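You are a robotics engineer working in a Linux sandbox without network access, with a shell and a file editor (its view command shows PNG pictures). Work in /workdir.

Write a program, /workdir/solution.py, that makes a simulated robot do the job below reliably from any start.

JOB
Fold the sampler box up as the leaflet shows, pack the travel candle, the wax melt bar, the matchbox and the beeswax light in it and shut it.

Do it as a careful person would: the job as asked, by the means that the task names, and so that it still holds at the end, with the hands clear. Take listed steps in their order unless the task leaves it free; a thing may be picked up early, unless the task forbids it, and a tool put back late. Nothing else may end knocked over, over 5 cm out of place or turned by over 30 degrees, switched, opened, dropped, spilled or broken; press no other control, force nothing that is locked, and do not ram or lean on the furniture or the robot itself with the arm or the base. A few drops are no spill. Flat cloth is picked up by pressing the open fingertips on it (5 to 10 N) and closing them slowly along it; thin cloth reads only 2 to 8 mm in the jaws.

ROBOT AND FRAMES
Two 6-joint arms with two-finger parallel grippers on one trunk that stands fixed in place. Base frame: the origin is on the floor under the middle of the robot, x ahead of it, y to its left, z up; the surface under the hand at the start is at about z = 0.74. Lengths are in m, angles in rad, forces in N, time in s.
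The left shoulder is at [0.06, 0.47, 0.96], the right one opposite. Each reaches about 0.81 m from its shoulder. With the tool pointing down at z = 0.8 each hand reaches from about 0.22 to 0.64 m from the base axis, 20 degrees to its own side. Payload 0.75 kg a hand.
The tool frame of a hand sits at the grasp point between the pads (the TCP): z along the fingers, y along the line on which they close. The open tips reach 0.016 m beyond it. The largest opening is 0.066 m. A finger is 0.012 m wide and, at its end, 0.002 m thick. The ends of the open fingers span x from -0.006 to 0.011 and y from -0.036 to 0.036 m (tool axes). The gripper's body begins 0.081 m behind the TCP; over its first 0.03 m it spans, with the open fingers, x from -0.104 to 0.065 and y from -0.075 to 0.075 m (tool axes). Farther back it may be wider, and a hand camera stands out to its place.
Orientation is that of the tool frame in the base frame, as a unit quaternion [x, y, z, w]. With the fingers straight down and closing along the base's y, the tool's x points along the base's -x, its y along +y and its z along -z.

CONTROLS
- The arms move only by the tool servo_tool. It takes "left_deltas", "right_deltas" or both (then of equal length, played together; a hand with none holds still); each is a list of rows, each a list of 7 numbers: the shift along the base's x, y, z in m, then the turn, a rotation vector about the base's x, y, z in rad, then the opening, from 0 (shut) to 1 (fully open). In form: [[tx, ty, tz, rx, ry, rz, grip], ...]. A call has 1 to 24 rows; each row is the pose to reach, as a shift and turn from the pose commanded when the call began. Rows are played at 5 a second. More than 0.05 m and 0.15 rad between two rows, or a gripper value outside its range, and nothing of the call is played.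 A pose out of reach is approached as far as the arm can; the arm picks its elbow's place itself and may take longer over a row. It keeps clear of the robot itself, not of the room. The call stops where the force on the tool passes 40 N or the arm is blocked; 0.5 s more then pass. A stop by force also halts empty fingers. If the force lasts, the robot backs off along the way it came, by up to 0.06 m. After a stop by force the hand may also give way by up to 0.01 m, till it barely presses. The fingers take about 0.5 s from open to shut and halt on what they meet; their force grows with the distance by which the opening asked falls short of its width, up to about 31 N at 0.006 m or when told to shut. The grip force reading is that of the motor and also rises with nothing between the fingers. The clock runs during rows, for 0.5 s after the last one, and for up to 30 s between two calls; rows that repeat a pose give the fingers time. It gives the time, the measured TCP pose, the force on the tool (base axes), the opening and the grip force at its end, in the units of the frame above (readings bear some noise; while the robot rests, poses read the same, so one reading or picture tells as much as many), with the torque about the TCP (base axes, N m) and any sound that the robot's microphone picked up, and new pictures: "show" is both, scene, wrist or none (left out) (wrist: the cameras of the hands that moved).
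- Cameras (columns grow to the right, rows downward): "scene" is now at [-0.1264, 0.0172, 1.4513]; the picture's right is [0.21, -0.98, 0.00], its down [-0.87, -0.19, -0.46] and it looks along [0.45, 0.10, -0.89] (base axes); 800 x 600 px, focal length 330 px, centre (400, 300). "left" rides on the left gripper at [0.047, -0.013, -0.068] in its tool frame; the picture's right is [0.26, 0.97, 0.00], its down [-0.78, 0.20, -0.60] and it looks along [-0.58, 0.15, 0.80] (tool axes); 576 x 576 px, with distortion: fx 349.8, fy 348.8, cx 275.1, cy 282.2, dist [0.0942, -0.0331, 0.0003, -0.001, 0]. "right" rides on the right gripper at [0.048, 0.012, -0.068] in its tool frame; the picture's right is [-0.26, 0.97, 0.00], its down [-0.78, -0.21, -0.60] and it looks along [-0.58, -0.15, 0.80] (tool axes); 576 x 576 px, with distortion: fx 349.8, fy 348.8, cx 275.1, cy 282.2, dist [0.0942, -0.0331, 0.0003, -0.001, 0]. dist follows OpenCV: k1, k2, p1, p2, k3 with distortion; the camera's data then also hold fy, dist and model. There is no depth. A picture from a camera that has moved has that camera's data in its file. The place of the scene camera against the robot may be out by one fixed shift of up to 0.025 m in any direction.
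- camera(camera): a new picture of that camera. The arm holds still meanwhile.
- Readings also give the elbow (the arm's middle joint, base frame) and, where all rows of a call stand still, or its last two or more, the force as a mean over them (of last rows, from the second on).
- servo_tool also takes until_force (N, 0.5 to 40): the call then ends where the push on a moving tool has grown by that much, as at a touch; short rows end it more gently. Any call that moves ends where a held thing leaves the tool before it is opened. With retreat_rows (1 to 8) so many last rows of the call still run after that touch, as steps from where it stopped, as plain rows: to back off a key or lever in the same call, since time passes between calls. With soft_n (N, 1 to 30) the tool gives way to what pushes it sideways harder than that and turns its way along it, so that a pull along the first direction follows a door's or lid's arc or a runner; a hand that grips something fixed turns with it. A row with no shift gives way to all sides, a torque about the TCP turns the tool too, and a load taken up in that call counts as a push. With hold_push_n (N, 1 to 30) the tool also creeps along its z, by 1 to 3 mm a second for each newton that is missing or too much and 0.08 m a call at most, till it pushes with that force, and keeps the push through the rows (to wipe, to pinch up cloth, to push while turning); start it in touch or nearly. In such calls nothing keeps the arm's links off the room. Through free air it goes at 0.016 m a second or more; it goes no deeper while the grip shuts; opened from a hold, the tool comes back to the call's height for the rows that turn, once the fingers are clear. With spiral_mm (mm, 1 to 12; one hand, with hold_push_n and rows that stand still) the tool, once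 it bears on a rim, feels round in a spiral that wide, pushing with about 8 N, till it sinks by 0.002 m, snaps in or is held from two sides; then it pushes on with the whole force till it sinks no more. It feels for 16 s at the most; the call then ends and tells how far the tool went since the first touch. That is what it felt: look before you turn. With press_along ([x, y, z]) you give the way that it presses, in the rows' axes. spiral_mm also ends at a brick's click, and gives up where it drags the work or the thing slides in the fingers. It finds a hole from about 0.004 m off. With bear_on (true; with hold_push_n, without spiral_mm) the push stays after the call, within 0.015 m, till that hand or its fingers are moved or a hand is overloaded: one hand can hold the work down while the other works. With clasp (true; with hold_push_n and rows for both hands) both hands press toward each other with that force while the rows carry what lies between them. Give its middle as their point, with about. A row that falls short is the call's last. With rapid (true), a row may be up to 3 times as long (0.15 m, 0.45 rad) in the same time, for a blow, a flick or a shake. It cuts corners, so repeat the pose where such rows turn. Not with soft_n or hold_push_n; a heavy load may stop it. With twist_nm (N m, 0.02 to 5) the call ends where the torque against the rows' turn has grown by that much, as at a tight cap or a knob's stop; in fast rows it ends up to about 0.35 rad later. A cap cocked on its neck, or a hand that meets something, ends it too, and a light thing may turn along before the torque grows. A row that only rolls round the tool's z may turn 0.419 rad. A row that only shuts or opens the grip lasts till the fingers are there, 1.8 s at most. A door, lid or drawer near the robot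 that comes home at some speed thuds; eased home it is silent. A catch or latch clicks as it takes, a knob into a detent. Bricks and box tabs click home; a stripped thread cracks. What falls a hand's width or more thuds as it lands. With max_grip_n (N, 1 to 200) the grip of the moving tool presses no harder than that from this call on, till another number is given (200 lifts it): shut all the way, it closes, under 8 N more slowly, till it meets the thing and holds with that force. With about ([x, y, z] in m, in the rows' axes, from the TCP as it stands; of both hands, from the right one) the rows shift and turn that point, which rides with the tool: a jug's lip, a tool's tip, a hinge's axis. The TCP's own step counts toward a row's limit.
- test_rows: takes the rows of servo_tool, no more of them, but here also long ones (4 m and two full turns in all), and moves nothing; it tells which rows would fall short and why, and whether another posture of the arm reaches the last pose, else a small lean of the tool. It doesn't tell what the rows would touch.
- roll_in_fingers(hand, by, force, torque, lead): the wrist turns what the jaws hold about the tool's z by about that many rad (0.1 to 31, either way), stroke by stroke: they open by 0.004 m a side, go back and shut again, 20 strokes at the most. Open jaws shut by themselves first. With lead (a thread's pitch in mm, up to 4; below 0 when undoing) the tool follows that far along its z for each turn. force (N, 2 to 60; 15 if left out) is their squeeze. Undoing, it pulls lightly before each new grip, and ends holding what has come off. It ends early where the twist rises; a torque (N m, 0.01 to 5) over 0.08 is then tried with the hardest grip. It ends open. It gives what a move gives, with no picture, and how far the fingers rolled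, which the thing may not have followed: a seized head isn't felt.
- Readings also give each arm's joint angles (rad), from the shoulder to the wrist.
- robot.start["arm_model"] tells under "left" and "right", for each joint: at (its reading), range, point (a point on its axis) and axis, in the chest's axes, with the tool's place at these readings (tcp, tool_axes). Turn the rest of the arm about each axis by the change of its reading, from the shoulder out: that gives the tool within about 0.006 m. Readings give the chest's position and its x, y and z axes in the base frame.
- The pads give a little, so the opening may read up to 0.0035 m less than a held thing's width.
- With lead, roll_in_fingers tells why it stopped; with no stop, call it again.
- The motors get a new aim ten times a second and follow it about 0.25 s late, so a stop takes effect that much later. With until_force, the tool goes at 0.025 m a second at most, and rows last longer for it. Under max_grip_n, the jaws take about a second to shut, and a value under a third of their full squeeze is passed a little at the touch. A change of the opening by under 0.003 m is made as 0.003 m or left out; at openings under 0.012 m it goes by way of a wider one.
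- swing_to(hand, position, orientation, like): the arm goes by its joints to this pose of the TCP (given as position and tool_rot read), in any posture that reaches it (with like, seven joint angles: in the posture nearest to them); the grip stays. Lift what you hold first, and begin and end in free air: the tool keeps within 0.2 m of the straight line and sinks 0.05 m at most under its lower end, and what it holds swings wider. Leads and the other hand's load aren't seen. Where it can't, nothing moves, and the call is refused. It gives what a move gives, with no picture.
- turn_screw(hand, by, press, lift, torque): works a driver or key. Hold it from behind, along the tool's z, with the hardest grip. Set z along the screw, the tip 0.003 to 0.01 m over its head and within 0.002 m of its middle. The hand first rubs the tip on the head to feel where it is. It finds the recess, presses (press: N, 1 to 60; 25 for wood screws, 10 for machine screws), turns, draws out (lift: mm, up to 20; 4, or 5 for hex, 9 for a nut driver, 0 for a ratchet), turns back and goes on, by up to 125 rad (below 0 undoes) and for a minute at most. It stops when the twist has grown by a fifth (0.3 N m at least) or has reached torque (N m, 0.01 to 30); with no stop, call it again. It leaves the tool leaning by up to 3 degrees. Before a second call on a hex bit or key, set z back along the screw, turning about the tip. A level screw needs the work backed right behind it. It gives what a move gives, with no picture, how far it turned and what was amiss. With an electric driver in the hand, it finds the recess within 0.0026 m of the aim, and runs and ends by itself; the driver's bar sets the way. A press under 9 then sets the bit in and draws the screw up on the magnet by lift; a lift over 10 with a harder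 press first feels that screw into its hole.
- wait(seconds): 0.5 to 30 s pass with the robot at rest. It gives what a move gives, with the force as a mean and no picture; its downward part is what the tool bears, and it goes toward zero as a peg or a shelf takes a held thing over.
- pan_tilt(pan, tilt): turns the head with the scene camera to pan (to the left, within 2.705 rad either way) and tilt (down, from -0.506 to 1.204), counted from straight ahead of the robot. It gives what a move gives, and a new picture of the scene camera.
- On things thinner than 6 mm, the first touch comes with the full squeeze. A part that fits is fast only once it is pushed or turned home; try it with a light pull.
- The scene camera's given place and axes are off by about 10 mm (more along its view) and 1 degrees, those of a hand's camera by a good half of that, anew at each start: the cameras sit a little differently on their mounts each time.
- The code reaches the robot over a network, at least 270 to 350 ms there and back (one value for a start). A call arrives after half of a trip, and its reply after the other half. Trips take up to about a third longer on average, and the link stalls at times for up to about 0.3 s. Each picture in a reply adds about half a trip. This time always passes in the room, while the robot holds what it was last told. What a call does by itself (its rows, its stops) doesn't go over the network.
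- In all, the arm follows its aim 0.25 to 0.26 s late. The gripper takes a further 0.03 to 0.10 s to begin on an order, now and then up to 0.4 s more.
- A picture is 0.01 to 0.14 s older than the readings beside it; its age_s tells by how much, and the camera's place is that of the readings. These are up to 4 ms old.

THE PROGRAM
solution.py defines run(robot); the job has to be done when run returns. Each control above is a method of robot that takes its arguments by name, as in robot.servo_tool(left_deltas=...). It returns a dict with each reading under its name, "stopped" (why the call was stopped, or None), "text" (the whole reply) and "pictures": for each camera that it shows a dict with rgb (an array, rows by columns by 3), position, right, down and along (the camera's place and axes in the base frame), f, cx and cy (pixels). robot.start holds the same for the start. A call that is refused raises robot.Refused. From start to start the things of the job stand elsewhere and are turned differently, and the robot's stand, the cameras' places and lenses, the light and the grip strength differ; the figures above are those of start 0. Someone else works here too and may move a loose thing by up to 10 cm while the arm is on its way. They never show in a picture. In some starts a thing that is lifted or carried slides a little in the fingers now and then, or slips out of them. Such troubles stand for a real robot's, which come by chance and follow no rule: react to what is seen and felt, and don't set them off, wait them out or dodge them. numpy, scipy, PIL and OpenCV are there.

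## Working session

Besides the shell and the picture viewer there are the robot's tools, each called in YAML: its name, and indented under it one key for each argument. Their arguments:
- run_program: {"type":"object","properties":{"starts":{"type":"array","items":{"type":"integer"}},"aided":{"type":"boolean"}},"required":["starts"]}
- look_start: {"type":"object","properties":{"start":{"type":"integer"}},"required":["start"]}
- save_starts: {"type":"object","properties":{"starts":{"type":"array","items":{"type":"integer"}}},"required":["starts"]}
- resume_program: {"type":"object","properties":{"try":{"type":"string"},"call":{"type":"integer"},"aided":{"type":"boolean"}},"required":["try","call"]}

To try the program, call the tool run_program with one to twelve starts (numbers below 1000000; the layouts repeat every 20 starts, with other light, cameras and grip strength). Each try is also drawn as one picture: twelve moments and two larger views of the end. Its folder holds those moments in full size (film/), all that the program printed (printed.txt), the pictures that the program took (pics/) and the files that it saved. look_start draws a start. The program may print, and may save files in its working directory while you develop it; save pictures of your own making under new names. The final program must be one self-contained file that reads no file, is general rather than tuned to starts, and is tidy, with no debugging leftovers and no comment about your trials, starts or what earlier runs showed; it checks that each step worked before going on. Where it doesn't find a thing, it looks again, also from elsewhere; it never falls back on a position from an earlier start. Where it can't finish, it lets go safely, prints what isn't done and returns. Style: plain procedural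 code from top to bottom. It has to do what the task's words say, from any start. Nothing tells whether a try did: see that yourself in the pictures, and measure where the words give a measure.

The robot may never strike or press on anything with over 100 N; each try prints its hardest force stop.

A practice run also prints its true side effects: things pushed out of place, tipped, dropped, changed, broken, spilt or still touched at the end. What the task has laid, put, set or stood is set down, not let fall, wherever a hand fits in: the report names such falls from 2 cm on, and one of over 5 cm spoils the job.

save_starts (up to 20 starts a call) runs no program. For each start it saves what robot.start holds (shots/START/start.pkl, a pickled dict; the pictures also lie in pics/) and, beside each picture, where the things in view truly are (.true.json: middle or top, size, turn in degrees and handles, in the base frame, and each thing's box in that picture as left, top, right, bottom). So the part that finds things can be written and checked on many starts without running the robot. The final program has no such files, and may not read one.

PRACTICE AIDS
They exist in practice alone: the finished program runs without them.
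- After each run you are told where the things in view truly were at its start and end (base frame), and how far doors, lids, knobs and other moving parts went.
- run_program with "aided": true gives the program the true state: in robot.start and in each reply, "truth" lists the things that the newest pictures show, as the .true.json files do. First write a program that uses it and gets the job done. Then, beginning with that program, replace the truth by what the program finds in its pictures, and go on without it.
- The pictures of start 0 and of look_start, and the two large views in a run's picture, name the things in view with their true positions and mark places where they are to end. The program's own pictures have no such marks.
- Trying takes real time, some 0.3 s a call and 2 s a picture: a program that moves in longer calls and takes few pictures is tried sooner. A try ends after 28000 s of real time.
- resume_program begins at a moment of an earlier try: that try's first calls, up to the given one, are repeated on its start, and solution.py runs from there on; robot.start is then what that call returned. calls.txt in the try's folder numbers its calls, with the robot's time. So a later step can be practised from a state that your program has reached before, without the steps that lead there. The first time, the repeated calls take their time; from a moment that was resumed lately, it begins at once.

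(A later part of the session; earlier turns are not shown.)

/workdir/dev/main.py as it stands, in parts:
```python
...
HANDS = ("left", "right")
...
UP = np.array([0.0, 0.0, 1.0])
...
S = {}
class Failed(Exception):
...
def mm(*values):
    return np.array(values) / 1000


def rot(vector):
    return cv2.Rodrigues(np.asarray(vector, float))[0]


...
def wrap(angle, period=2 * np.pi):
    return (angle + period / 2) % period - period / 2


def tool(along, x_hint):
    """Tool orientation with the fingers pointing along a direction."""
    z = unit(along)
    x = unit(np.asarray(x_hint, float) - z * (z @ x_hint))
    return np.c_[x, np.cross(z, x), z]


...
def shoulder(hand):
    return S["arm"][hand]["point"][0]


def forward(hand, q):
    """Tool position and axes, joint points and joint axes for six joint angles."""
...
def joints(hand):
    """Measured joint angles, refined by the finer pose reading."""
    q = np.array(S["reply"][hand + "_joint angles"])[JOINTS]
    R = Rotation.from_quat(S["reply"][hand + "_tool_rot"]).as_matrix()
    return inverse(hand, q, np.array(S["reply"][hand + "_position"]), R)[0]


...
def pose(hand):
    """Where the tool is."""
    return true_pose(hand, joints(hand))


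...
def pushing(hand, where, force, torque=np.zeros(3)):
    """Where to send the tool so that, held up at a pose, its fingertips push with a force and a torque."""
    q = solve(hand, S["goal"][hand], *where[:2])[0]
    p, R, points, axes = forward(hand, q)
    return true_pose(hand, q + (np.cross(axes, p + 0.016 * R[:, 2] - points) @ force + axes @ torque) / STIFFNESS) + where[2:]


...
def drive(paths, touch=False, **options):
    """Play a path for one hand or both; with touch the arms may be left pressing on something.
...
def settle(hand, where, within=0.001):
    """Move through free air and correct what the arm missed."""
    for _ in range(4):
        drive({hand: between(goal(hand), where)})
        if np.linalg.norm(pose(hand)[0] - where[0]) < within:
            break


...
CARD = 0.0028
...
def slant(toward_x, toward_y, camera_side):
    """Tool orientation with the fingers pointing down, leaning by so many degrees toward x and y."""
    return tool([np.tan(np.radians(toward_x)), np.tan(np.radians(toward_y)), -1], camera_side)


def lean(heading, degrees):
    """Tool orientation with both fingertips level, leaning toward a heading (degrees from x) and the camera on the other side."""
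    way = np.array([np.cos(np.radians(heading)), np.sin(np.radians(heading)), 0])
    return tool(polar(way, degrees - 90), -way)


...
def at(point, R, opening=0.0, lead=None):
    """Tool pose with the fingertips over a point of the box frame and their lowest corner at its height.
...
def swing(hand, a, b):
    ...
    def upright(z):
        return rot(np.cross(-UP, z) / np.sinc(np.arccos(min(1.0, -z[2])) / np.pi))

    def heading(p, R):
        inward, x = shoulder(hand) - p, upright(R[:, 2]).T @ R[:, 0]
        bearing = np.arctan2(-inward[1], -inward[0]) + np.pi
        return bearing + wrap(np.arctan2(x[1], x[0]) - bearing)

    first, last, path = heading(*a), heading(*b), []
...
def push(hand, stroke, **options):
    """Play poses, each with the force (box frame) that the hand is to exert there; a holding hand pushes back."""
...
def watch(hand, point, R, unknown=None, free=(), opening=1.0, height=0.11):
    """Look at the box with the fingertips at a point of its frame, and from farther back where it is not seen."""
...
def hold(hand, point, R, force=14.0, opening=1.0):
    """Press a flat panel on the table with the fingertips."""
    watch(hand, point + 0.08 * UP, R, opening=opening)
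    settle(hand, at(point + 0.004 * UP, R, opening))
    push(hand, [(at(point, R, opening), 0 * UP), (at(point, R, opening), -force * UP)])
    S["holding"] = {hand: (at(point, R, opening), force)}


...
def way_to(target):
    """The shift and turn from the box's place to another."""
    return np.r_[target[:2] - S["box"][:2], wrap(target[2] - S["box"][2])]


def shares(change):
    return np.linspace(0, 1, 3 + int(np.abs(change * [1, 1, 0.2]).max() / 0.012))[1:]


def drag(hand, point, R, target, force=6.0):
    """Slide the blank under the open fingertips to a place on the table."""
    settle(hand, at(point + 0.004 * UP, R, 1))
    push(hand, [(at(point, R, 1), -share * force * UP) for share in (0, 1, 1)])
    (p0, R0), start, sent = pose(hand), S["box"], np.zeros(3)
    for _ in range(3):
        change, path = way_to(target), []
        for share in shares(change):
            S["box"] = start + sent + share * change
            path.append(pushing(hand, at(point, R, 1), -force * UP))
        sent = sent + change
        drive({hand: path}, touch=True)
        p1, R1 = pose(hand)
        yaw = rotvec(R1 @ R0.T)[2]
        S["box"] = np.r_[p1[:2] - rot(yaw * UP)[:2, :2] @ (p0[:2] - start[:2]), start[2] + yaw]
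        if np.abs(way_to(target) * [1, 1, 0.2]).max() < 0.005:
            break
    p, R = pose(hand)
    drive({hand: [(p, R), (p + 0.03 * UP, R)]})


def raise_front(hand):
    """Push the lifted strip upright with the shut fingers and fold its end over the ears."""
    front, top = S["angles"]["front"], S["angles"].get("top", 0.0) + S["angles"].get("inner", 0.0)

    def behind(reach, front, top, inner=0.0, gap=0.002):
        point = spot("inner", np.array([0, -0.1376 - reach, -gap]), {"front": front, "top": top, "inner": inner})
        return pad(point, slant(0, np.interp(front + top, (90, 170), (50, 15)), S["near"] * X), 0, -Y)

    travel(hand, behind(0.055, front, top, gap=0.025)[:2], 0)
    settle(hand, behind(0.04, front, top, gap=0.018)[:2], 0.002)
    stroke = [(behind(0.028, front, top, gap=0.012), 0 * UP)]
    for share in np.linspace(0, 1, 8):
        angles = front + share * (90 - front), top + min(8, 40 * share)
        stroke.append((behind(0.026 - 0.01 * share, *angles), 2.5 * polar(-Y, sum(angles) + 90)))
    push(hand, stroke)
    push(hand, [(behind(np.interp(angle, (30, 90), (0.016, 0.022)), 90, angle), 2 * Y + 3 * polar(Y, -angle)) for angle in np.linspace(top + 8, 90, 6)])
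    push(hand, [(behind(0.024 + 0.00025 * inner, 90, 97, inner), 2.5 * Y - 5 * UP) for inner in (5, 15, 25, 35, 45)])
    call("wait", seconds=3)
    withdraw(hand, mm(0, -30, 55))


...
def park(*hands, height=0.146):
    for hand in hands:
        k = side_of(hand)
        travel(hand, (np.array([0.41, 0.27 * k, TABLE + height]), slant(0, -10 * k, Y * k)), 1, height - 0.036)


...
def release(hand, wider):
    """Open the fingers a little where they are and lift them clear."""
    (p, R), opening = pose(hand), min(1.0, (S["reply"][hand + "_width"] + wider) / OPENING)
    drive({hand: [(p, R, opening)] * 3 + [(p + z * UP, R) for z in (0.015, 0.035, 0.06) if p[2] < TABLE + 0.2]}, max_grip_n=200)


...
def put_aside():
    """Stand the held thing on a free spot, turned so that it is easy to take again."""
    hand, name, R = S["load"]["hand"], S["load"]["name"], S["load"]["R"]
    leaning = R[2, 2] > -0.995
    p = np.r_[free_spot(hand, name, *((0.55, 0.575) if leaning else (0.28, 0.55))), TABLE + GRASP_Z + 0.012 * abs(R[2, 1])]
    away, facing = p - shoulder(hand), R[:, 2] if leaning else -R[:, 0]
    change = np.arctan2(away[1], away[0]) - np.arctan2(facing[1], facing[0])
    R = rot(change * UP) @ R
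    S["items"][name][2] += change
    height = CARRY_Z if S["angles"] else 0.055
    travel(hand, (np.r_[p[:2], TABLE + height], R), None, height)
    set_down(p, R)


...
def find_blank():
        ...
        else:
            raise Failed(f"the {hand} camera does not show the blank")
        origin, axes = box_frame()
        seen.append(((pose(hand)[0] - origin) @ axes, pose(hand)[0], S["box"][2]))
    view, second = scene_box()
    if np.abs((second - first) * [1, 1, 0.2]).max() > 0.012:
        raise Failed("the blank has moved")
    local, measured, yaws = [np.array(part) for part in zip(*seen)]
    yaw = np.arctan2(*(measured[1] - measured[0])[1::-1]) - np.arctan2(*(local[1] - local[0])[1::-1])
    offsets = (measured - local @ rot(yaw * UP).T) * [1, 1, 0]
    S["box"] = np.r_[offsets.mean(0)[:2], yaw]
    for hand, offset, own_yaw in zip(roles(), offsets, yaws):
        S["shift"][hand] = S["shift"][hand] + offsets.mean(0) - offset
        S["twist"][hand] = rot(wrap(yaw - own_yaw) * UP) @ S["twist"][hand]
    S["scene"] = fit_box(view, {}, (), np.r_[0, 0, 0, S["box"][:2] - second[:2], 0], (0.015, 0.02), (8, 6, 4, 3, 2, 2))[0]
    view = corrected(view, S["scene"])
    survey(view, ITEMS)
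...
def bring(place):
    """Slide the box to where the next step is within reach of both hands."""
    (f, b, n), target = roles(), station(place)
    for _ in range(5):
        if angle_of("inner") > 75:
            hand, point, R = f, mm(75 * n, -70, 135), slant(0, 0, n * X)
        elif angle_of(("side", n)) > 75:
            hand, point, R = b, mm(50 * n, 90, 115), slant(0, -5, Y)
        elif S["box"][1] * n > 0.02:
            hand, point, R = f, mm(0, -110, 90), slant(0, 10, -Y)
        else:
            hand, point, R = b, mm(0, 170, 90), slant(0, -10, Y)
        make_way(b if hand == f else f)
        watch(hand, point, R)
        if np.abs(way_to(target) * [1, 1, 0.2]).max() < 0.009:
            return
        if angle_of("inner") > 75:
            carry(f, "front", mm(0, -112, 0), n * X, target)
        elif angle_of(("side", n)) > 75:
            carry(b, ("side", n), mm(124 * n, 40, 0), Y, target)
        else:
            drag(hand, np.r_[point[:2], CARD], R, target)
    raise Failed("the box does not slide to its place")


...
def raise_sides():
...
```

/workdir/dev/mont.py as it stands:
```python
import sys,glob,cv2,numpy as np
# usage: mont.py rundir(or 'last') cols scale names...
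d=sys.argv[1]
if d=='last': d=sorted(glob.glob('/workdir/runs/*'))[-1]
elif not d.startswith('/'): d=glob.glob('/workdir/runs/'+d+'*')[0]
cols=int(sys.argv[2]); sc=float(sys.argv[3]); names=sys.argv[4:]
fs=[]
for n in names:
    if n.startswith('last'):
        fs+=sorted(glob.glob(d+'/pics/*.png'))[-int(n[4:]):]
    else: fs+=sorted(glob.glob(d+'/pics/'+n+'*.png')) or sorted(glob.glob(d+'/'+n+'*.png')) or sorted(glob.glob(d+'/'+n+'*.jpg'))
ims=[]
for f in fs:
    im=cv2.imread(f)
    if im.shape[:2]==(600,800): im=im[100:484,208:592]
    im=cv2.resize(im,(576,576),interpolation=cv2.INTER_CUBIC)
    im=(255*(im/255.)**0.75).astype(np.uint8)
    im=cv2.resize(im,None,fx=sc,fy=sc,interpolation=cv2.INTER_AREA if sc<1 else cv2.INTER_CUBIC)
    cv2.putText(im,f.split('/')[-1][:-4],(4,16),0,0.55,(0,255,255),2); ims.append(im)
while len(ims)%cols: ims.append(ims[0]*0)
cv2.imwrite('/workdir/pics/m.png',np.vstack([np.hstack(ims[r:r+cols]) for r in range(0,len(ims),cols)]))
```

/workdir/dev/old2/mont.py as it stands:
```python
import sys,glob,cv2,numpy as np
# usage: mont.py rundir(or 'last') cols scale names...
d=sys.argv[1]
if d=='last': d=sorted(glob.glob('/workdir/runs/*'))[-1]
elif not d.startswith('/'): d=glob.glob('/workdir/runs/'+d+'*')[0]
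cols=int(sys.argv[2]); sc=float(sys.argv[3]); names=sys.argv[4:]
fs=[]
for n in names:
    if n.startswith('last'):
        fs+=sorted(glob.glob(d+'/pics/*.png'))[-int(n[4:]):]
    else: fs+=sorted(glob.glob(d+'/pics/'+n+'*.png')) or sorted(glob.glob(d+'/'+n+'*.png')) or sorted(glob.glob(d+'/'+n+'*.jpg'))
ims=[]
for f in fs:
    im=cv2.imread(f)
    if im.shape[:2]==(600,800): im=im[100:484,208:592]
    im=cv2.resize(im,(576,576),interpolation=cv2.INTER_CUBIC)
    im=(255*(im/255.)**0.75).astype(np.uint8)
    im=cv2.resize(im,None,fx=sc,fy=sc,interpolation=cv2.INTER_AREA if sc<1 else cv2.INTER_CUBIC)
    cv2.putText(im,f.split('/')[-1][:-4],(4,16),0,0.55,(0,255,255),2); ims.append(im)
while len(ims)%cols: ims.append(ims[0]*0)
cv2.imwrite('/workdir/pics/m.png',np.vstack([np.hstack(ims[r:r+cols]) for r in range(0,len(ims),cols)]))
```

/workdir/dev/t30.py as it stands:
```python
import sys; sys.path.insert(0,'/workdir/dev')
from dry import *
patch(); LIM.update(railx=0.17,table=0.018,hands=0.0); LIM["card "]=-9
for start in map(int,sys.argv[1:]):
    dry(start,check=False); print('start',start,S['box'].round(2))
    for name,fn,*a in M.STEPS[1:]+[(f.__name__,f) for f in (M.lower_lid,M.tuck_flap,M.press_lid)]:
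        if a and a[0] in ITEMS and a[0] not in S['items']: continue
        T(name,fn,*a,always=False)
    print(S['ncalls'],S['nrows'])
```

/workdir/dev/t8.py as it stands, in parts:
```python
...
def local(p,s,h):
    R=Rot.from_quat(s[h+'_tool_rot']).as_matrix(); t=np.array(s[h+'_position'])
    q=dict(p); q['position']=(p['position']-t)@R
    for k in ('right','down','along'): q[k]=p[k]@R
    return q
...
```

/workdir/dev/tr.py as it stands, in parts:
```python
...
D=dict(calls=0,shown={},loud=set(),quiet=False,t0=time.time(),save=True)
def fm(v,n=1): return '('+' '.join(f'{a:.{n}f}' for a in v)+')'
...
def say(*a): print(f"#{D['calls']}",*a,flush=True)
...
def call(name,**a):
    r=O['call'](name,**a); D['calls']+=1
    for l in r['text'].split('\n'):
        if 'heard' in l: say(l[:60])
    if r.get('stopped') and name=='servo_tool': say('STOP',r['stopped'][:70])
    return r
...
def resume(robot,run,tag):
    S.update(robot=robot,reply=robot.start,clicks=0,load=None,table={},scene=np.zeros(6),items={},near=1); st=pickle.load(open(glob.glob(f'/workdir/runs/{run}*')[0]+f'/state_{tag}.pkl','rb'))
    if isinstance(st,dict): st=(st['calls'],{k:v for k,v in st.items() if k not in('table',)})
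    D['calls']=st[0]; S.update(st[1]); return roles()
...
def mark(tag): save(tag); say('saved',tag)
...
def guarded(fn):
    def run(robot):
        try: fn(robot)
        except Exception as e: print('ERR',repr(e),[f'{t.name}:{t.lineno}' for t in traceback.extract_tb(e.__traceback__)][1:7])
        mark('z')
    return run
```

```bash
cd /workdir; python3 - <<'E'
s=open('dev/main.py').read()
a=s.index('def drag('); b=s.index('def raise_front(')
s=s[:a]+'''def drag(contacts, target, force=6.0):
    """Slide the blank to a place on the table under the fingertips of both hands, given as point and orientation."""
    for hand, (point, R) in contacts.items():
        watch(hand, point + 0.09 * UP, R)
        settle(hand, at(point + 0.004 * UP, R, 1), 0.002)
        push(hand, [(at(point, R, 1), -share * force * UP) for share in (0, 1, 1)])
    first, start, sent = np.array([pose(hand)[0] for hand in HANDS]), S["box"], np.zeros(3)
    for _ in range(3):
        change, paths = way_to(target), {hand: [] for hand in HANDS}
        for share in shares(change):
            S["box"] = start + sent + share * change
            for hand in HANDS:
                paths[hand].append(pushing(hand, at(*contacts[hand], 1), -force * UP))
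        sent = sent + change
        drive(paths, touch=True)
        now = np.array([pose(hand)[0] for hand in HANDS])
        yaw = wrap(bearing(now[1] - now[0]) - bearing(first[1] - first[0]))
        S["box"] = np.r_[now.mean(0)[:2] - rot(yaw * UP)[:2, :2] @ (first.mean(0)[:2] - start[:2]), start[2] + yaw]
        if np.abs(way_to(target) * [1, 1, 0.2]).max() < 0.004:
            break
    drive({hand: [(p + z * UP, R) for z in (0, 0.03, 0.06)] for hand, (p, R) in zip(HANDS, map(pose, HANDS))})


'''+s[b:]
s=s.replace('''def tool(along''','''def bearing(way):
    return np.arctan2(way[1], way[0])


def tool(along''')
s=s.replace('''        inward, x = shoulder(hand) - p, upright(R[:, 2]).T @ R[:, 0]
        bearing = np.arctan2(-inward[1], -inward[0]) + np.pi
        return bearing + wrap(np.arctan2(x[1], x[0]) - bearing)
''','''        inward = bearing(p - shoulder(hand)) + np.pi
        return inward + wrap(bearing(upright(R[:, 2]).T @ R[:, 0]) - inward)
''')
s=s.replace('''    change = np.arctan2(away[1], away[0]) - np.arctan2(facing[1], facing[0])''','''    change = bearing(away) - bearing(facing)''')
s=s.replace('''    yaw = np.arctan2(*(measured[1] - measured[0])[1::-1]) - np.arctan2(*(local[1] - local[0])[1::-1])''','''    yaw = bearing(measured[1] - measured[0]) - bearing(local[1] - local[0])''')
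s=s.replace('''        elif S["box"][1] * n > 0.02:
            hand, point, R = f, mm(0, -110, 90), slant(0, 10, -Y)
        else:
            hand, point, R = b, mm(0, 170, 90), slant(0, -10, Y)
''','''        else:
            hand, point, R = f, mm(0, -120, 90), slant(0, 10, -Y)
''')
s=s.replace('''            drag(hand, np.r_[point[:2], CARD], R, target)''','''            drag({f: (mm(0, -120, 2.8), R), b: (mm(0, 200, 2.8), slant(0, -10, Y))}, target)''')
open('dev/main.py','w').write(s)
E
cd dev; python3 t30.py $(seq 0 19) | grep -v "^[0-9]" | cut -c1-200 | grep -B1 -v "^start"
```

```text
start 2 [ 0.41  0.   -3.04]
packing the matchbox | pitch r=8(set_down:1303)
--
start 11 [ 0.42  0.   -2.81]
packing the matchbox | reach r=12(travel:1266)
```

resume_program:
  try: "086_start0"
  call: 35
  aided: true

```text
start 0: the program ran to its end; ended at 226 s after 94 calls; force stops 1, the hardest at 40 N; side effects: sampler right side is still touched; picture: runs/088_start0/film.png
truly, at the start (base frame, m): sampler box middle [0.471, 0.061, 0.741], turned -177.0 degrees; travel candle middle [0.411, -0.321, 0.75], turned 121.0 degrees; sampler box inside top [0.471, 0.06, 0.743], turned -177.0 degrees; wax melt bar middle [0.516, -0.34, 0.749], turned 89.0 degrees; matchbox middle [0.609, -0.269, 0.748], turned -123.0 degrees; beeswax light middle [0.419, 0.372, 0.749], turned -26.0 degrees; sampler box right front ear middle [0.354, 0.163, 0.741], turned to -0.0 degrees (shut 90.0, open 0.0); sampler box right side middle [0.36, 0.055, 0.741], turned to 0.0 degrees (shut 90.0, open 0.0); sampler box right lid wing middle [0.382, -0.154, 0.741], turned to 0.0 degrees (shut 90.0, open 0.0); sampler box front wall middle [0.465, 0.168,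 0.741], turned to -0.0 degrees (shut 90.0, open 0.0); sampler box wall top middle [0.463, 0.195, 0.741], turned to -0.0 degrees (shut 90.0, open 0.0); sampler box lid flap middle [0.487, -0.242, 0.741], turned to 0.0 degrees (shut 90.0, open 0.0); sampler box inner wall middle [0.461, 0.223, 0.741], turned to 0.0 degrees (shut 90.0, open 0.0); sampler box right back ear middle [0.366, -0.05, 0.741], turned to 0.0 degrees (shut 90.0, open 0.0); sampler box lid middle [0.482, -0.146, 0.741], turned to 0.0 degrees (shut 90.0, open 0.0); sampler box back wall middle [0.476, -0.045, 0.741], turned to -0.0 degrees (shut 90.0, open 0.0)
truly, at the end (base frame, m): sampler box middle [0.414, 0.078, 0.741], turned -176.0 degrees; travel candle middle [0.405, -0.411, 0.75], turned 99.0 degrees; sampler box inside top [0.414, 0.076, 0.743], turned -176.0 degrees; wax melt bar middle [0.552, -0.367, 0.749], turned 12.0 degrees; matchbox middle [0.609, -0.269, 0.748], turned -123.0 degrees; beeswax light middle [0.419, 0.372, 0.749], turned -26.0 degrees; sampler box right side middle [0.305, 0.07, 0.751], turned to 23.2 degrees (shut 90.0, open 0.0); sampler box left side middle [0.52, 0.085, 0.756], turned to 36.7 degrees (shut 90.0, open 0.0); sampler box right back ear middle [0.312, -0.035, 0.751], turned to 0.2 degrees (shut 90.0, open 0.0); sampler box front wall middle [0.407, 0.184, 0.742], turned to 0.6 degrees (shut 90.0, open 0.0); sampler box back wall middle [0.421, -0.028, 0.742], turned to 0.3 degrees (shut 90.0, open 0.0); sampler box left front ear middle [0.513, 0.192, 0.756], turned to -0.0 degrees (shut 90.0, open 0.0); sampler box left back ear middle [0.527, -0.021, 0.756], turned to 0.1 degrees (shut 90.0, open 0.0); sampler box right front ear middle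 [0.298, 0.178, 0.751], turned to 0.0 degrees (shut 90.0, open 0.0); sampler box wall top middle [0.405, 0.212, 0.742], turned to 0.2 degrees (shut 90.0, open 0.0); sampler box inner wall middle [0.403, 0.239, 0.742], turned to -0.1 degrees (shut 90.0, open 0.0)
truly, parts that move: sampler box right front ear turns from 90 (shut) to 0 (open) degrees: -0 at the start, -0 to 0.2 on the way, 0 at the end; sampler box right side turns from 90 (shut) to 0 (open) degrees: 0 at the start, 0 to 26.7 on the way, 23.2 at the end; sampler box right lid wing turns from 90 (shut) to 0 (open) degrees: 0 at the start, 0 to 0.1 on the way, 0.1 at the end; sampler box front wall turns from 90 (shut) to 0 (open) degrees: -0 at the start, -0.1 to 0.6 on the way, 0.6 at the end; sampler box wall top turns from 90 (shut) to 0 (open) degrees: -0 at the start, -0 to 0.4 on the way, 0.2 at the end; sampler box lid flap turns from 90 (shut) to 0 (open) degrees: 0 at the start, 0 to 0.2 on the way, 0.2 at the end; sampler box inner wall turns from 90 (shut) to 0 (open) degrees: 0 at the start, -0.1 to 0 on the way, -0.1 at the end; sampler box right back ear turns from 90 (shut) to 0 (open) degrees: 0 at the start, 0 to 0.2 on the way, 0.2 at the end
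#35 == raise_sides t=67 real=1
#37 look l 0.97 r=(-0 -0 -0) d=(-2 -1 -0)  T: box=(471 61 0 -177) 
#39 look l 0.97 r=(0 -0 0) d=(0 -0 -0)   
#46 look r 0.99 r=(-0 -1 0) d=(-1 1 -2)   
#56 look l 0.97 r=(-0 0 -1) d=(-7 1 0)  T: box=(423 77 1 -178) 
#58 look l 0.97 r=(0 -0 0) d=(-0 -0 -0)   
#64 look r 0.99 r=(0 -0 1) d=(-1 1 0)   
#75 look l 0.96 r=(-0 0 -2) d=(5 -2 -0)  T: box=(411 79 1 -178) 
#78 look r 0.97 r=(1 -1 0) d=(-2 2 -1)   
#83 look l 0.99 r=(-0 -0 -0) d=(3 -1 -1) side-=0/0  
#93 look l 0.99 r=(0 -0 -0) d=(-0 1 1) side-=9/9 T: box=(411 74 0 -178) 
#100 look l 0.87 r=(-0 -0 -0) d=(0 5 2) side-=35/37  
#105 look l 0.99 r=(0 -0 -0) d=(-1 -3 -2)   
#112 look r 0.98 r=(0 0 1) d=(-1 5 3) side+=-0/0  
#122 look r 0.92 r=(-0 0 -0) d=(0 -1 1) side+=5/5 T: box=(408 76 0 -177) 
#129 STOP stopped in row 8 (left hand): the force on the tool passed its limit a
ERR Failed('the move was stopped: stopped in row 8 (left hand): the force on the tool passed its limit at 40 N (the readings are from after the stop); the commanded pose is now the measured one') ['run:6', 'raise_sides:1482', 'crease:1453', 'pry:954', 'push:55', 'push:879']
#129 saved z
```

```bash
cd /workdir; tail -12 runs/088_start0/calls.txt | cut -c1-300; python3 dev/mont.py last 4 0.55 fit0093 fit0100 fit0112 fit0122; ls runs/088_start0/film
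```

```text
118 206.1 s servo_tool
119 209.2 s servo_tool
120 210.8 s servo_tool
121 213.1 s servo_tool
122 213.5 s camera
123 216.4 s servo_tool
124 217.7 s servo_tool
125 219.0 s servo_tool
126 220.2 s servo_tool
127 221.5 s servo_tool
128 223.6 s servo_tool
129 226.0 s servo_tool
00_66s.png
01_78s.png
02_92s.png
03_97s.png
04_110s.png
05_123s.png
06_139s.png
07_156s.png
08_174s.png
09_185s.png
10_206s.png
11_226s.png
```

View /workdir/runs/088_start0/film.png

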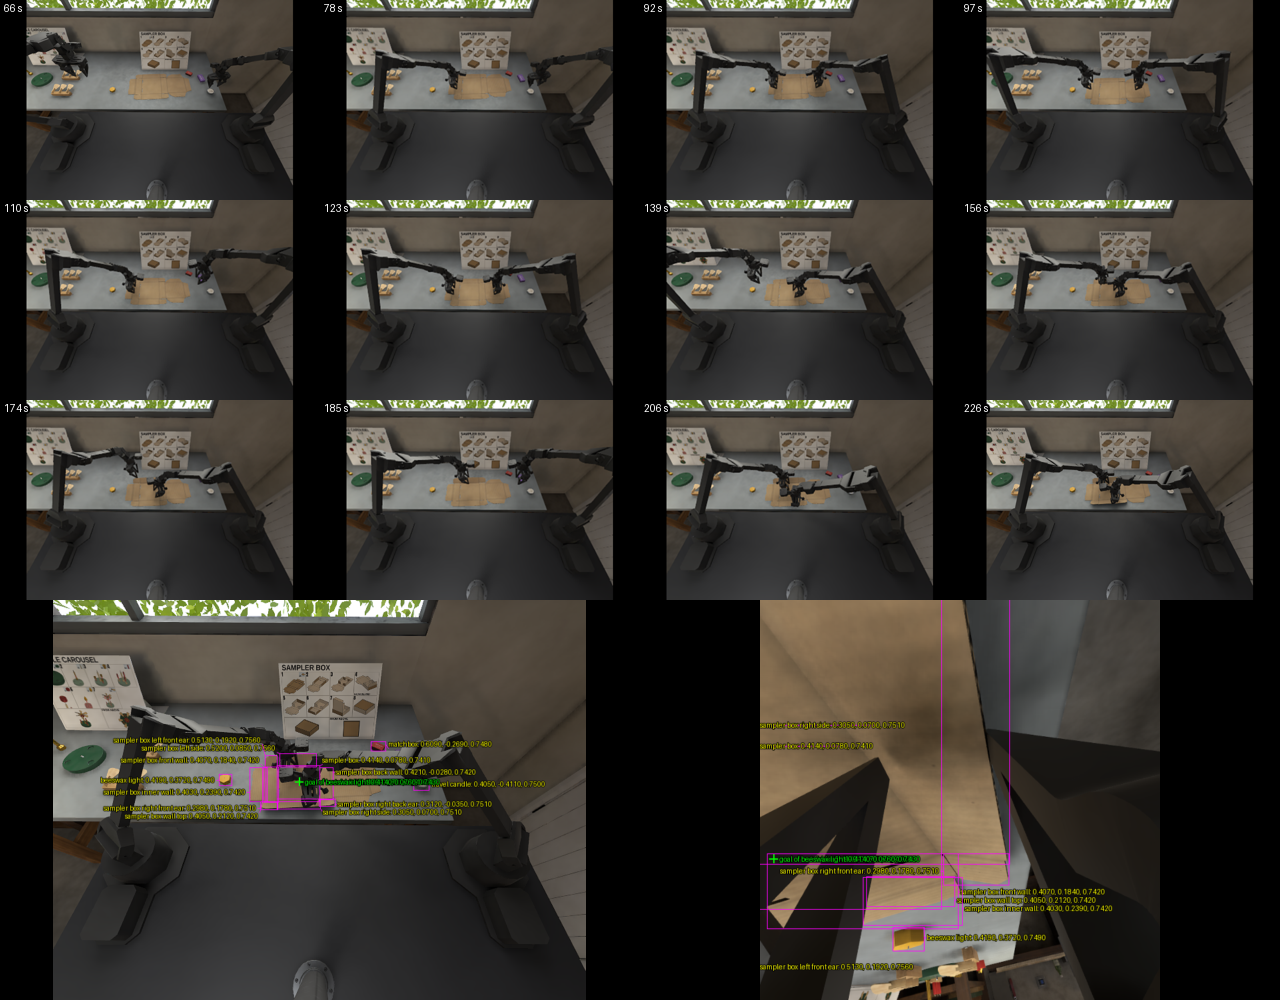

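```bash
cd /workdir; python3 - <<'E'
s=open('dev/tr.py').read()
s=s.replace('''    if r.get('stopped') and name=='servo_tool': say(''','''    if name=='servo_tool':
        for h in HANDS:
            F=np.array(r[h+'_contact_force']); m=np.linalg.norm(F)
            if m>D.get('force',30):
                f=sys._getframe(1)
                while f.f_back and f.f_code.co_name in('drive','push','settle','travel','shut_fingers'): f=f.f_back
                say('F',h[0],f'{m:.0f}',fm(F,0),f'{f.f_code.co_name}:{f.f_lineno}',*([fm((pose(h)[0]-S['holding'][h][0][0])*1000),fm(S['side'][h],0)] if h in S['holding'] else []))
    if r.get('stopped') and name=='servo_tool': say(''')
open('dev/tr.py','w').write(s)
E
cat > solution.py <<'E'
import sys; sys.path.insert(0,'/workdir/dev')
from tr import *
@guarded
def run(robot):
    resume(robot,'086','35'); D.update(force=16,quiet=True)
    M.raise_sides()
E
```

```text
(no output)
```

resume_program:
  try: "086_start0"
  call: 35
  aided: true

```text
start 0: the program ran to its end; ended at 215 s after 86 calls; force stops 1, the hardest at 40 N; side effects: sampler right side is still touched; picture: runs/089_start0/film.png
truly, at the start (base frame, m): sampler box middle [0.471, 0.061, 0.741], turned -177.0 degrees; travel candle middle [0.411, -0.321, 0.75], turned 121.0 degrees; sampler box inside top [0.471, 0.06, 0.743], turned -177.0 degrees; wax melt bar middle [0.516, -0.34, 0.749], turned 89.0 degrees; matchbox middle [0.609, -0.269, 0.748], turned -123.0 degrees; beeswax light middle [0.419, 0.372, 0.749], turned -26.0 degrees; sampler box right front ear middle [0.354, 0.163, 0.741], turned to -0.0 degrees (shut 90.0, open 0.0); sampler box right side middle [0.36, 0.055, 0.741], turned to 0.0 degrees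 (shut 90.0, open 0.0); sampler box right lid wing middle [0.382, -0.154, 0.741], turned to 0.0 degrees (shut 90.0, open 0.0); sampler box front wall middle [0.465, 0.168, 0.741], turned to -0.0 degrees (shut 90.0, open 0.0); sampler box wall top middle [0.463, 0.195, 0.741], turned to -0.0 degrees (shut 90.0, open 0.0); sampler box lid flap middle [0.487, -0.242, 0.741], turned to 0.0 degrees (shut 90.0, open 0.0); sampler box inner wall middle [0.461, 0.223, 0.741], turned to 0.0 degrees (shut 90.0, open 0.0); sampler box right back ear middle [0.366, -0.05, 0.741], turned to 0.0 degrees (shut 90.0, open 0.0); sampler box lid middle [0.482, -0.146, 0.741], turned to 0.0 degrees (shut 90.0, open 0.0); sampler box back wall middle [0.476, -0.045, 0.741], turned to -0.0 degrees (shut 90.0, open 0.0)
truly, at the end (base frame, m): sampler box middle [0.413, 0.077, 0.741], turned -177.0 degrees; travel candle middle [0.405, -0.411, 0.75], turned 99.0 degrees; sampler box inside top [0.413, 0.075, 0.743], turned -177.0 degrees; wax melt bar middle [0.552, -0.367, 0.749], turned 12.0 degrees; matchbox middle [0.609, -0.269, 0.748], turned -123.0 degrees; beeswax light middle [0.419, 0.372, 0.749], turned -26.0 degrees; sampler box right side middle [0.302, 0.071, 0.747], turned to 12.1 degrees (shut 90.0, open 0.0); sampler box left side middle [0.519, 0.082, 0.756], turned to 36.2 degrees (shut 90.0, open 0.0); sampler box right back ear middle [0.308, -0.034, 0.747], turned to 0.2 degrees (shut 90.0, open 0.0); sampler box front wall middle [0.408, 0.183, 0.742], turned to 0.1 degrees (shut 90.0, open 0.0); sampler box left front ear middle [0.514, 0.189, 0.756], turned to -0.0 degrees (shut 90.0, open 0.0); sampler box back wall middle [0.418, -0.029, 0.742], turned to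 0.1 degrees (shut 90.0, open 0.0); sampler box left back ear middle [0.524, -0.024, 0.756], turned to 0.1 degrees (shut 90.0, open 0.0); sampler box right front ear middle [0.297, 0.179, 0.747], turned to -0.0 degrees (shut 90.0, open 0.0); sampler box wall top middle [0.406, 0.211, 0.742], turned to 0.4 degrees (shut 90.0, open 0.0); sampler box inner wall middle [0.405, 0.238, 0.742], turned to -0.0 degrees (shut 90.0, open 0.0)
truly, parts that move: sampler box right front ear turns from 90 (shut) to 0 (open) degrees: -0 at the start, -0 to -0 on the way, -0 at the end; sampler box right side turns from 90 (shut) to 0 (open) degrees: 0 at the start, 0 to 12.5 on the way, 12.1 at the end; sampler box right lid wing turns from 90 (shut) to 0 (open) degrees: 0 at the start, 0 to 0.1 on the way, 0.1 at the end; sampler box front wall turns from 90 (shut) to 0 (open) degrees: -0 at the start, -0.1 to 0.1 on the way, 0.1 at the end; sampler box wall top turns from 90 (shut) to 0 (open) degrees: -0 at the start, -0 to 0.5 on the way, 0.4 at the end; sampler box lid flap turns from 90 (shut) to 0 (open) degrees: 0 at the start, 0 to 0.2 on the way, 0.2 at the end; sampler box inner wall turns from 90 (shut) to 0 (open) degrees: 0 at the start, 0 to 0 on the way, -0 at the end; sampler box right back ear turns from 90 (shut) to 0 (open) degrees: 0 at the start, 0 to 0.2 on the way, 0.2 at the end
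 0 -178) 
#79 F r 23 (1 7 22) pry:943 (0.5 -3.2 1.6) (-1 1 1 -1 1 1)
#80 F r 23 (1 8 22) pry:944 (0.5 -3.3 1.6) (-1 1 1 -1 1 1)
#81 F l 30 (28 -5 11) pry:947
#81 F r 28 (-7 9 26) pry:947 (1.1 -3.8 1.5) (-1 1 1 -1 1 1)
#82 F r 26 (4 10 24) pry:954 (1.8 -4.4 1.4) (-1 1 1 -1 1 1)
#83 F r 25 (3 6 24) withdraw:914 (1.7 -4.5 1.5) (-1 1 1 -1 1 1)
#84 F r 26 (3 7 25) watch:886 (1.5 -4.5 1.5) (-1 1 1 -1 1 1)
#85 look l 0.99 r=(0 -0 -0) d=(-1 1 2) side-=9/9  
#86 F r 24 (3 7 23) pry:943 (1.4 -4.6 1.5) (-1 1 1 -1 1 1)
#87 F r 26 (3 7 25) pry:944 (1.4 -4.7 1.5) (-1 1 1 -1 1 1)
#88 F r 25 (3 7 24) pry:944 (1.3 -4.7 1.5) (-1 1 1 -1 1 1)
#89 F r 24 (3 6 23) pry:944 (1.3 -4.7 1.5) (-1 1 1 -1 1 1)
#90 F r 25 (2 8 23) pry:944 (1.3 -4.8 1.5) (-1 1 1 -1 1 1)
#91 F l 21 (17 -1 13) pry:947
#91 F r 24 (-2 11 22) pry:947 (1.8 -4.9 1.5) (-1 1 1 -1 1 1)
#92 F r 25 (2 8 24) pry:954 (1.6 -5.1 1.2) (-1 1 1 -1 1 1)
#93 F r 25 (3 8 23) withdraw:914 (1.4 -5.2 1.3) (-1 1 1 -1 1 1)
#94 F r 23 (0 6 22) watch:886 (1.3 -5.2 1.3) (-1 1 1 -1 1 1)
#95 look l 0.90 r=(0 0 -0) d=(1 1 2) side-=35/36  
#96 F r 23 (0 4 22) park:1173 (1.2 -5.3 1.3) (-1 1 1 -1 1 1)
#105 F l 25 (5 -5 24) hold:899
#106 F l 24 (3 -5 24) watch:886 (1.7 -0.6 1.5) (1 1 1 -1 1 -1)
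#107 look r 0.98 r=(0 0 1) d=(-2 7 3) side+=-0/0  
#108 F l 25 (4 -4 24) pry:943 (1.6 -0.6 1.6) (1 1 1 -1 1 -1)
#109 F l 25 (4 -4 24) pry:944 (1.6 -0.6 1.6) (1 1 1 -1 1 -1)
#110 F l 31 (18 -8 24) pry:947 (1.0 -1.0 1.8) (1 1 1 -1 1 -1)
#110 F r 18 (-18 1 2) pry:947
#111 F l 23 (5 -4 22) pry:954 (0.3 -0.3 1.6) (1 1 1 -1 1 -1)
#112 F l 23 (5 -4 22) withdraw:914 (0.5 -0.0 1.5) (1 1 1 -1 1 -1)
#113 F l 24 (3 -4 24) watch:886 (0.5 0.1 1.5) (1 1 1 -1 1 -1)
#114 look r 0.95 r=(0 0 -0) d=(-0 -1 0) side+=6/6  
#115 F l 24 (4 -4 23) pry:943 (0.4 0.2 1.5) (1 1 1 -1 1 -1)
#116 F l 24 (4 -4 23) pry:944 (0.4 0.2 1.5) (1 1 1 -1 1 -1)
#117 F l 24 (4 -4 23) pry:944 (0.4 0.2 1.5) (1 1 1 -1 1 -1)
#118 F l 23 (4 -5 22) pry:944 (0.5 0.4 1.8) (1 1 1 -1 1 -1)
#119 F l 24 (4 -4 24) pry:944 (0.4 0.4 1.8) (1 1 1 -1 1 -1)
#120 F l 27 (14 -5 23) pry:947 (-0.0 0.3 1.7) (1 1 1 -1 1 -1)
#120 F r 26 (-19 -12 12) pry:947
#121 STOP stopped in row 7 (left hand): the force on the tool passed its limit a
ERR Failed('the move was stopped: stopped in row 7 (left hand): the force on the tool passed its limit at 40 N (the readings are from after the stop); the commanded pose is now the measured one') ['run:6', 'raise_sides:1482', 'crease:1453', 'pry:954', 'push:62', 'push:879']
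#121 saved z
```

```bash
cd /workdir; head -c 1800 runs/089_start0/printed.txt; python3 - <<'E'
import cv2,numpy as np
a=cv2.imread('/workdir/runs/089_start0/film.png'); print(a.shape)
f=sorted(__import__('glob').glob('/workdir/runs/089_start0/film/*'))
b=cv2.imread(f[-1]); print(b.shape)
c=cv2.resize(b[180:380,260:480],None,fx=3,fy=3,interpolation=cv2.INTER_CUBIC)
d=cv2.resize(cv2.imread('/workdir/runs/089_start0/fit0114r.jpg'),(600,600))
cv2.imwrite('/workdir/pics/m.png',np.hstack([(255*(c/255.)**0.6).astype(np.uint8),d]))
E
```

```text
#48 F r 17 (2 -0 17) drag:1009
#58 F l 16 (4 -5 15) watch:886
#76 F r 23 (-0 7 22) hold:899
#77 F r 22 (-1 6 21) watch:886 (0.7 -3.2 1.6) (-1 1 1 -1 1 1)
#78 look l 0.99 r=(-0 -0 -0) d=(2 -1 -1) side-=0/0 T: box=(410 77 0 -178) 
#79 F r 23 (1 7 22) pry:943 (0.5 -3.2 1.6) (-1 1 1 -1 1 1)
#80 F r 23 (1 8 22) pry:944 (0.5 -3.3 1.6) (-1 1 1 -1 1 1)
#81 F l 30 (28 -5 11) pry:947
#81 F r 28 (-7 9 26) pry:947 (1.1 -3.8 1.5) (-1 1 1 -1 1 1)
#82 F r 26 (4 10 24) pry:954 (1.8 -4.4 1.4) (-1 1 1 -1 1 1)
#83 F r 25 (3 6 24) withdraw:914 (1.7 -4.5 1.5) (-1 1 1 -1 1 1)
#84 F r 26 (3 7 25) watch:886 (1.5 -4.5 1.5) (-1 1 1 -1 1 1)
#85 look l 0.99 r=(0 -0 -0) d=(-1 1 2) side-=9/9  
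#86 F r 24 (3 7 23) pry:943 (1.4 -4.6 1.5) (-1 1 1 -1 1 1)
#87 F r 26 (3 7 25) pry:944 (1.4 -4.7 1.5) (-1 1 1 -1 1 1)
#88 F r 25 (3 7 24) pry:944 (1.3 -4.7 1.5) (-1 1 1 -1 1 1)
#89 F r 24 (3 6 23) pry:944 (1.3 -4.7 1.5) (-1 1 1 -1 1 1)
#90 F r 25 (2 8 23) pry:944 (1.3 -4.8 1.5) (-1 1 1 -1 1 1)
#91 F l 21 (17 -1 13) pry:947
#91 F r 24 (-2 11 22) pry:947 (1.8 -4.9 1.5) (-1 1 1 -1 1 1)
#92 F r 25 (2 8 24) pry:954 (1.6 -5.1 1.2) (-1 1 1 -1 1 1)
#93 F r 25 (3 8 23) withdraw:914 (1.4 -5.2 1.3) (-1 1 1 -1 1 1)
#94 F r 23 (0 6 22) watch:886 (1.3 -5.2 1.3) (-1 1 1 -1 1 1)
#95 look l 0.90 r=(0 0 -0) d=(1 1 2) side-=35/36  
#96 F r 23 (0 4 22) park:1173 (1.2 -5.3 1.3) (-1 1 1 -1 1 1)
#105 F l 25 (5 -5 24) hold:899
#106 F l 24 (3 -5 24) watch:886 (1.7 -0.6 1.5) (1 1 1 -1 1 -1)
#107 look r 0.98 r=(0 0 1) d=(-2 7 3) side+=-0/0  
#108 F l 25 (4 -4 24) pry:943 (1.6 -0.6 1.6) (1 1 1 -1 1 -1)
#109 F l 25 (4 -4 24) pry:944 (1.6 -0.6 1.6) (1 1 1 -1 1 -1)
#110 F l 31 (18 -8 24) pry:947 (1.0 -1.0 1.8) (1 1 1 -1 1 -1)
#110 F r 18 (-18 1 2) pry:947
#111 F l 23 (5 -4 22) pry:954 (0.3 -0.3 1.6) (1 1 1 -1 1 -1)
#112 F l 23 (5 -4 22) wit(1000, 1280, 3)
(400, 640, 3)
```

View /workdir/pics/m.png

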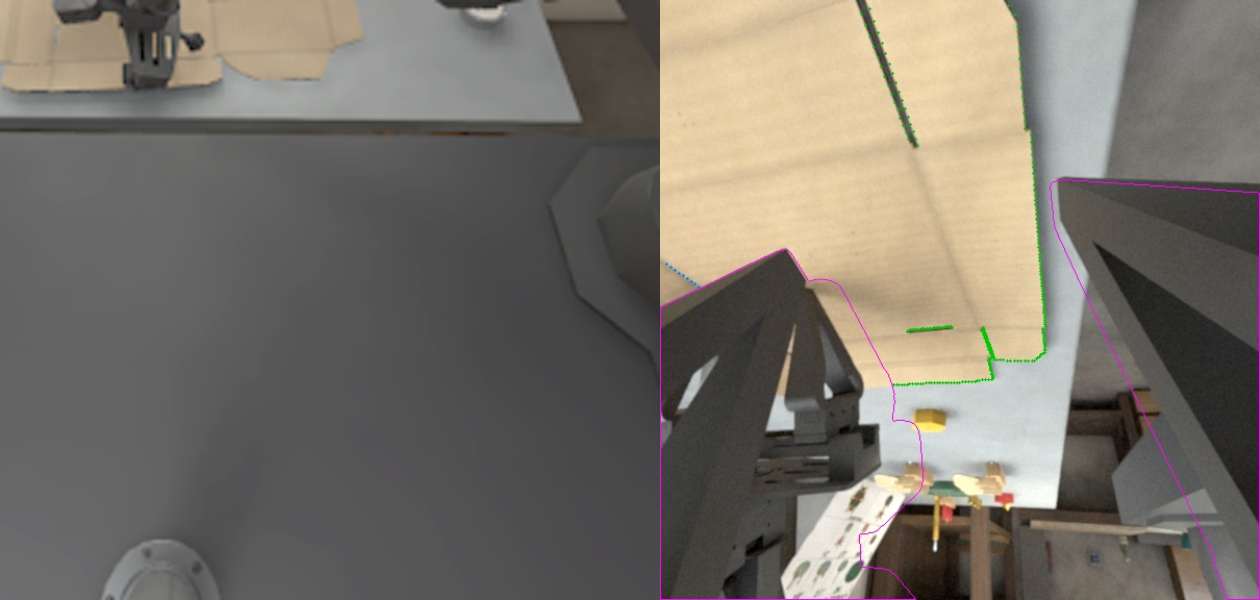

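```bash
cd /workdir; python3 - <<'E'
s=open('dev/tr.py').read()
s=s.replace('''            F=np.array(r[h+'_contact_force']); m=np.linalg.norm(F)
''','''            F=np.array(r[h+'_contact_force']); m=np.linalg.norm(F); D.setdefault('log',[]).append((D['calls'],h,S['command'][h],joints(h),F,np.array(r[h+'_moment']),S['side'][h],S['goal'][h]))
''')
s=s.replace('''        mark('z')''','''        mark('z'); pickle.dump(D.get('log'),open('log.pkl','wb'))''')
open('dev/tr.py','w').write(s)
E
cat > solution.py <<'E'
import sys; sys.path.insert(0,'/workdir/dev')
from tr import *
@guarded
def run(robot):
    f,b,n=resume(robot,'089','z'); D.update(force=99,quiet=True)
    S['holding']={}
    for h in HANDS: release(h,0.0)
    park(b)
    R=lean(92,26); point=mm(-45*n,-5,2.8)
    hold(f,point,R,12); held=S['holding'][f][0]
    for F in ([0,0,-12],[2,0,-12],[4,0,-12],[0,0,-12],[-2,0,-12],[-4,0,-12],[0,0,-12],[0,3,-12],[0,-3,-12],[0,0,-6],[0,0,-16],[0,0,-8]):
        drive({f:[pushing(f,held,np.array(F,float))]*3},touch=True)
        q=joints(f); p,R,pts,ax=forward(f,q); r=S['reply']; Fr=np.array(r[f+'_contact_force']); Mr=np.array(r[f+'_moment'])
        tau=np.cross(ax,p-pts)@Fr+ax@Mr
        say(F,fm(Fr,0),fm((pose(f)[0]-held[0])*1000),'dq',fm((S['command'][f]-q)*1000,0),'tau',fm(-tau))
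E
```

```text
(no output)
```

resume_program:
  try: "089_start0"
  call: 121
  aided: true

```text
start 0: the program ran to its end; ended at 253 s after 22 calls; force stops 1, the hardest at 40 N; side effects: sampler is still touched; picture: runs/090_start0/film.png
truly, at the start (base frame, m): sampler box middle [0.471, 0.061, 0.741], turned -177.0 degrees; travel candle middle [0.411, -0.321, 0.75], turned 121.0 degrees; sampler box inside top [0.471, 0.06, 0.743], turned -177.0 degrees; wax melt bar middle [0.516, -0.34, 0.749], turned 89.0 degrees; matchbox middle [0.609, -0.269, 0.748], turned -123.0 degrees; beeswax light middle [0.419, 0.372, 0.749], turned -26.0 degrees; sampler box right front ear middle [0.354, 0.163, 0.741], turned to -0.0 degrees (shut 90.0, open 0.0); sampler box right side middle [0.36, 0.055, 0.741], turned to 0.0 degrees (shut 90.0, open 0.0); sampler box right lid wing middle [0.382, -0.154, 0.741], turned to 0.0 degrees (shut 90.0, open 0.0); sampler box front wall middle [0.465, 0.168, 0.741], turned to -0.0 degrees (shut 90.0, open 0.0); sampler box wall top middle [0.463, 0.195, 0.741], turned to -0.0 degrees (shut 90.0, open 0.0); sampler box lid flap middle [0.487, -0.242, 0.741], turned to 0.0 degrees (shut 90.0, open 0.0); sampler box inner wall middle [0.461, 0.223, 0.741], turned to 0.0 degrees (shut 90.0, open 0.0); sampler box right back ear middle [0.366, -0.05, 0.741], turned to 0.0 degrees (shut 90.0, open 0.0); sampler box lid middle [0.482, -0.146, 0.741], turned to 0.0 degrees (shut 90.0, open 0.0); sampler box back wall middle [0.476, -0.045, 0.741], turned to -0.0 degrees (shut 90.0, open 0.0)
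truly, at the end (base frame, m): sampler box middle [0.425, 0.079, 0.741], turned -179.0 degrees; travel candle middle [0.405, -0.411, 0.75], turned 99.0 degrees; sampler box inside top [0.425, 0.077, 0.743], turned -179.0 degrees; wax melt bar middle [0.552, -0.367, 0.749], turned 12.0 degrees; matchbox middle [0.609, -0.269, 0.748], turned -123.0 degrees; beeswax light middle [0.419, 0.372, 0.749], turned -26.0 degrees; sampler box left side middle [0.532, 0.081, 0.756], turned to 36.1 degrees (shut 90.0, open 0.0); sampler box front wall middle [0.423, 0.185, 0.742], turned to 0.1 degrees (shut 90.0, open 0.0); sampler box left front ear middle [0.529, 0.189, 0.756], turned to -0.0 degrees (shut 90.0, open 0.0); sampler box back wall middle [0.428, -0.027, 0.742], turned to 0.1 degrees (shut 90.0, open 0.0); sampler box left back ear middle [0.534, -0.024, 0.756], turned to 0.1 degrees (shut 90.0, open 0.0); sampler box wall top middle [0.422, 0.213, 0.742], turned to 0.4 degrees (shut 90.0, open 0.0); sampler box lid flap middle [0.433, -0.225, 0.742], turned to 0.2 degrees (shut 90.0, open 0.0); sampler box right side middle [0.315, 0.076, 0.746], turned to 10.9 degrees (shut 90.0, open 0.0); sampler box inner wall middle [0.422, 0.24, 0.742], turned to -0.0 degrees (shut 90.0, open 0.0); sampler box right front ear middle [0.312, 0.184, 0.746], turned to -0.0 degrees (shut 90.0, open 0.0)
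truly, parts that move: sampler box right front ear turns from 90 (shut) to 0 (open) degrees: -0 at the start, -0 to -0 on the way, -0 at the end; sampler box right side turns from 90 (shut) to 0 (open) degrees: 0 at the start, 0 to 12.5 on the way, 10.9 at the end; sampler box right lid wing turns from 90 (shut) to 0 (open) degrees: 0 at the start, 0 to 0.1 on the way, 0.1 at the end; sampler box front wall turns from 90 (shut) to 0 (open) degrees: -0 at the start, -0.1 to 0.1 on the way, 0.1 at the end; sampler box wall top turns from 90 (shut) to 0 (open) degrees: -0 at the start, -0 to 0.5 on the way, 0.4 at the end; sampler box lid flap turns from 90 (shut) to 0 (open) degrees: 0 at the start, 0 to 0.2 on the way, 0.2 at the end; sampler box inner wall turns from 90 (shut) to 0 (open) degrees: 0 at the start, 0 to 0 on the way, -0 at the end; sampler box right back ear turns from 90 (shut) to 0 (open) degrees: 0 at the start, 0 to 0.2 on the way, 0.2 at the end
#132 [0, 0, -12] (4 -6 18) (-1.1 1.7 1.4) dq (-1 32 22 -26 7 -12) tau (-0.4 11.2 7.7 -1.7 1.7 -0.3)
#133 [2, 0, -12] (6 -10 19) (-1.1 1.8 1.4) dq (-10 30 19 -31 1 -9) tau (-2.0 12.4 9.0 -2.3 1.7 -0.2)
#134 [4, 0, -12] (0 -8 20) (-1.1 1.9 1.4) dq (-20 30 13 -35 0 -9) tau (-3.2 11.5 7.2 -2.4 0.5 -0.3)
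#135 [0, 0, -12] (6 -4 21) (-1.1 1.9 1.4) dq (-1 33 18 -26 11 -9) tau (0.5 12.7 8.5 -1.7 1.5 -0.2)
#136 [-2, 0, -12] (7 -4 18) (-1.4 2.0 1.4) dq (9 35 22 -22 13 -11) tau (1.2 12.0 8.6 -1.5 2.2 -0.2)
#137 [-4, 0, -12] (10 -3 20) (-2.0 2.1 1.2) dq (19 35 27 -14 13 -11) tau (2.6 13.4 9.7 -1.2 2.8 -0.1)
#138 [0, 0, -12] (8 -7 20) (-2.1 2.2 1.2) dq (-1 33 18 -26 5 -6) tau (0.4 12.8 9.3 -1.8 2.1 -0.2)
#139 [0, 3, -12] (-2 -7 23) (-2.1 2.4 1.1) dq (-17 36 20 -48 9 -10) tau (-3.4 13.2 7.7 -2.6 0.6 -0.5)
#140 [0, -3, -12] (-1 5 20) (-2.2 2.3 1.2) dq (15 32 14 -2 4 -6) tau (1.9 10.2 4.3 -0.6 0.1 -0.1)
#141 [0, 0, -6] (-6 5 16) (-2.1 2.3 1.3) dq (0 18 10 -5 2 -3) tau (0.1 7.3 2.1 -0.5 -0.8 -0.1)
#142 [0, 0, -16] (7 -8 25) (-2.1 2.5 1.1) dq (-0 43 25 -41 4 -7) tau (-0.4 15.5 10.6 -2.3 2.1 -0.3)
#143 [0, 0, -8] (0 -1 14) (-2.3 2.5 1.4) dq (-0 23 13 -8 2 -8) tau (-0.1 7.7 4.3 -0.9 0.5 -0.1)
#143 saved z
```

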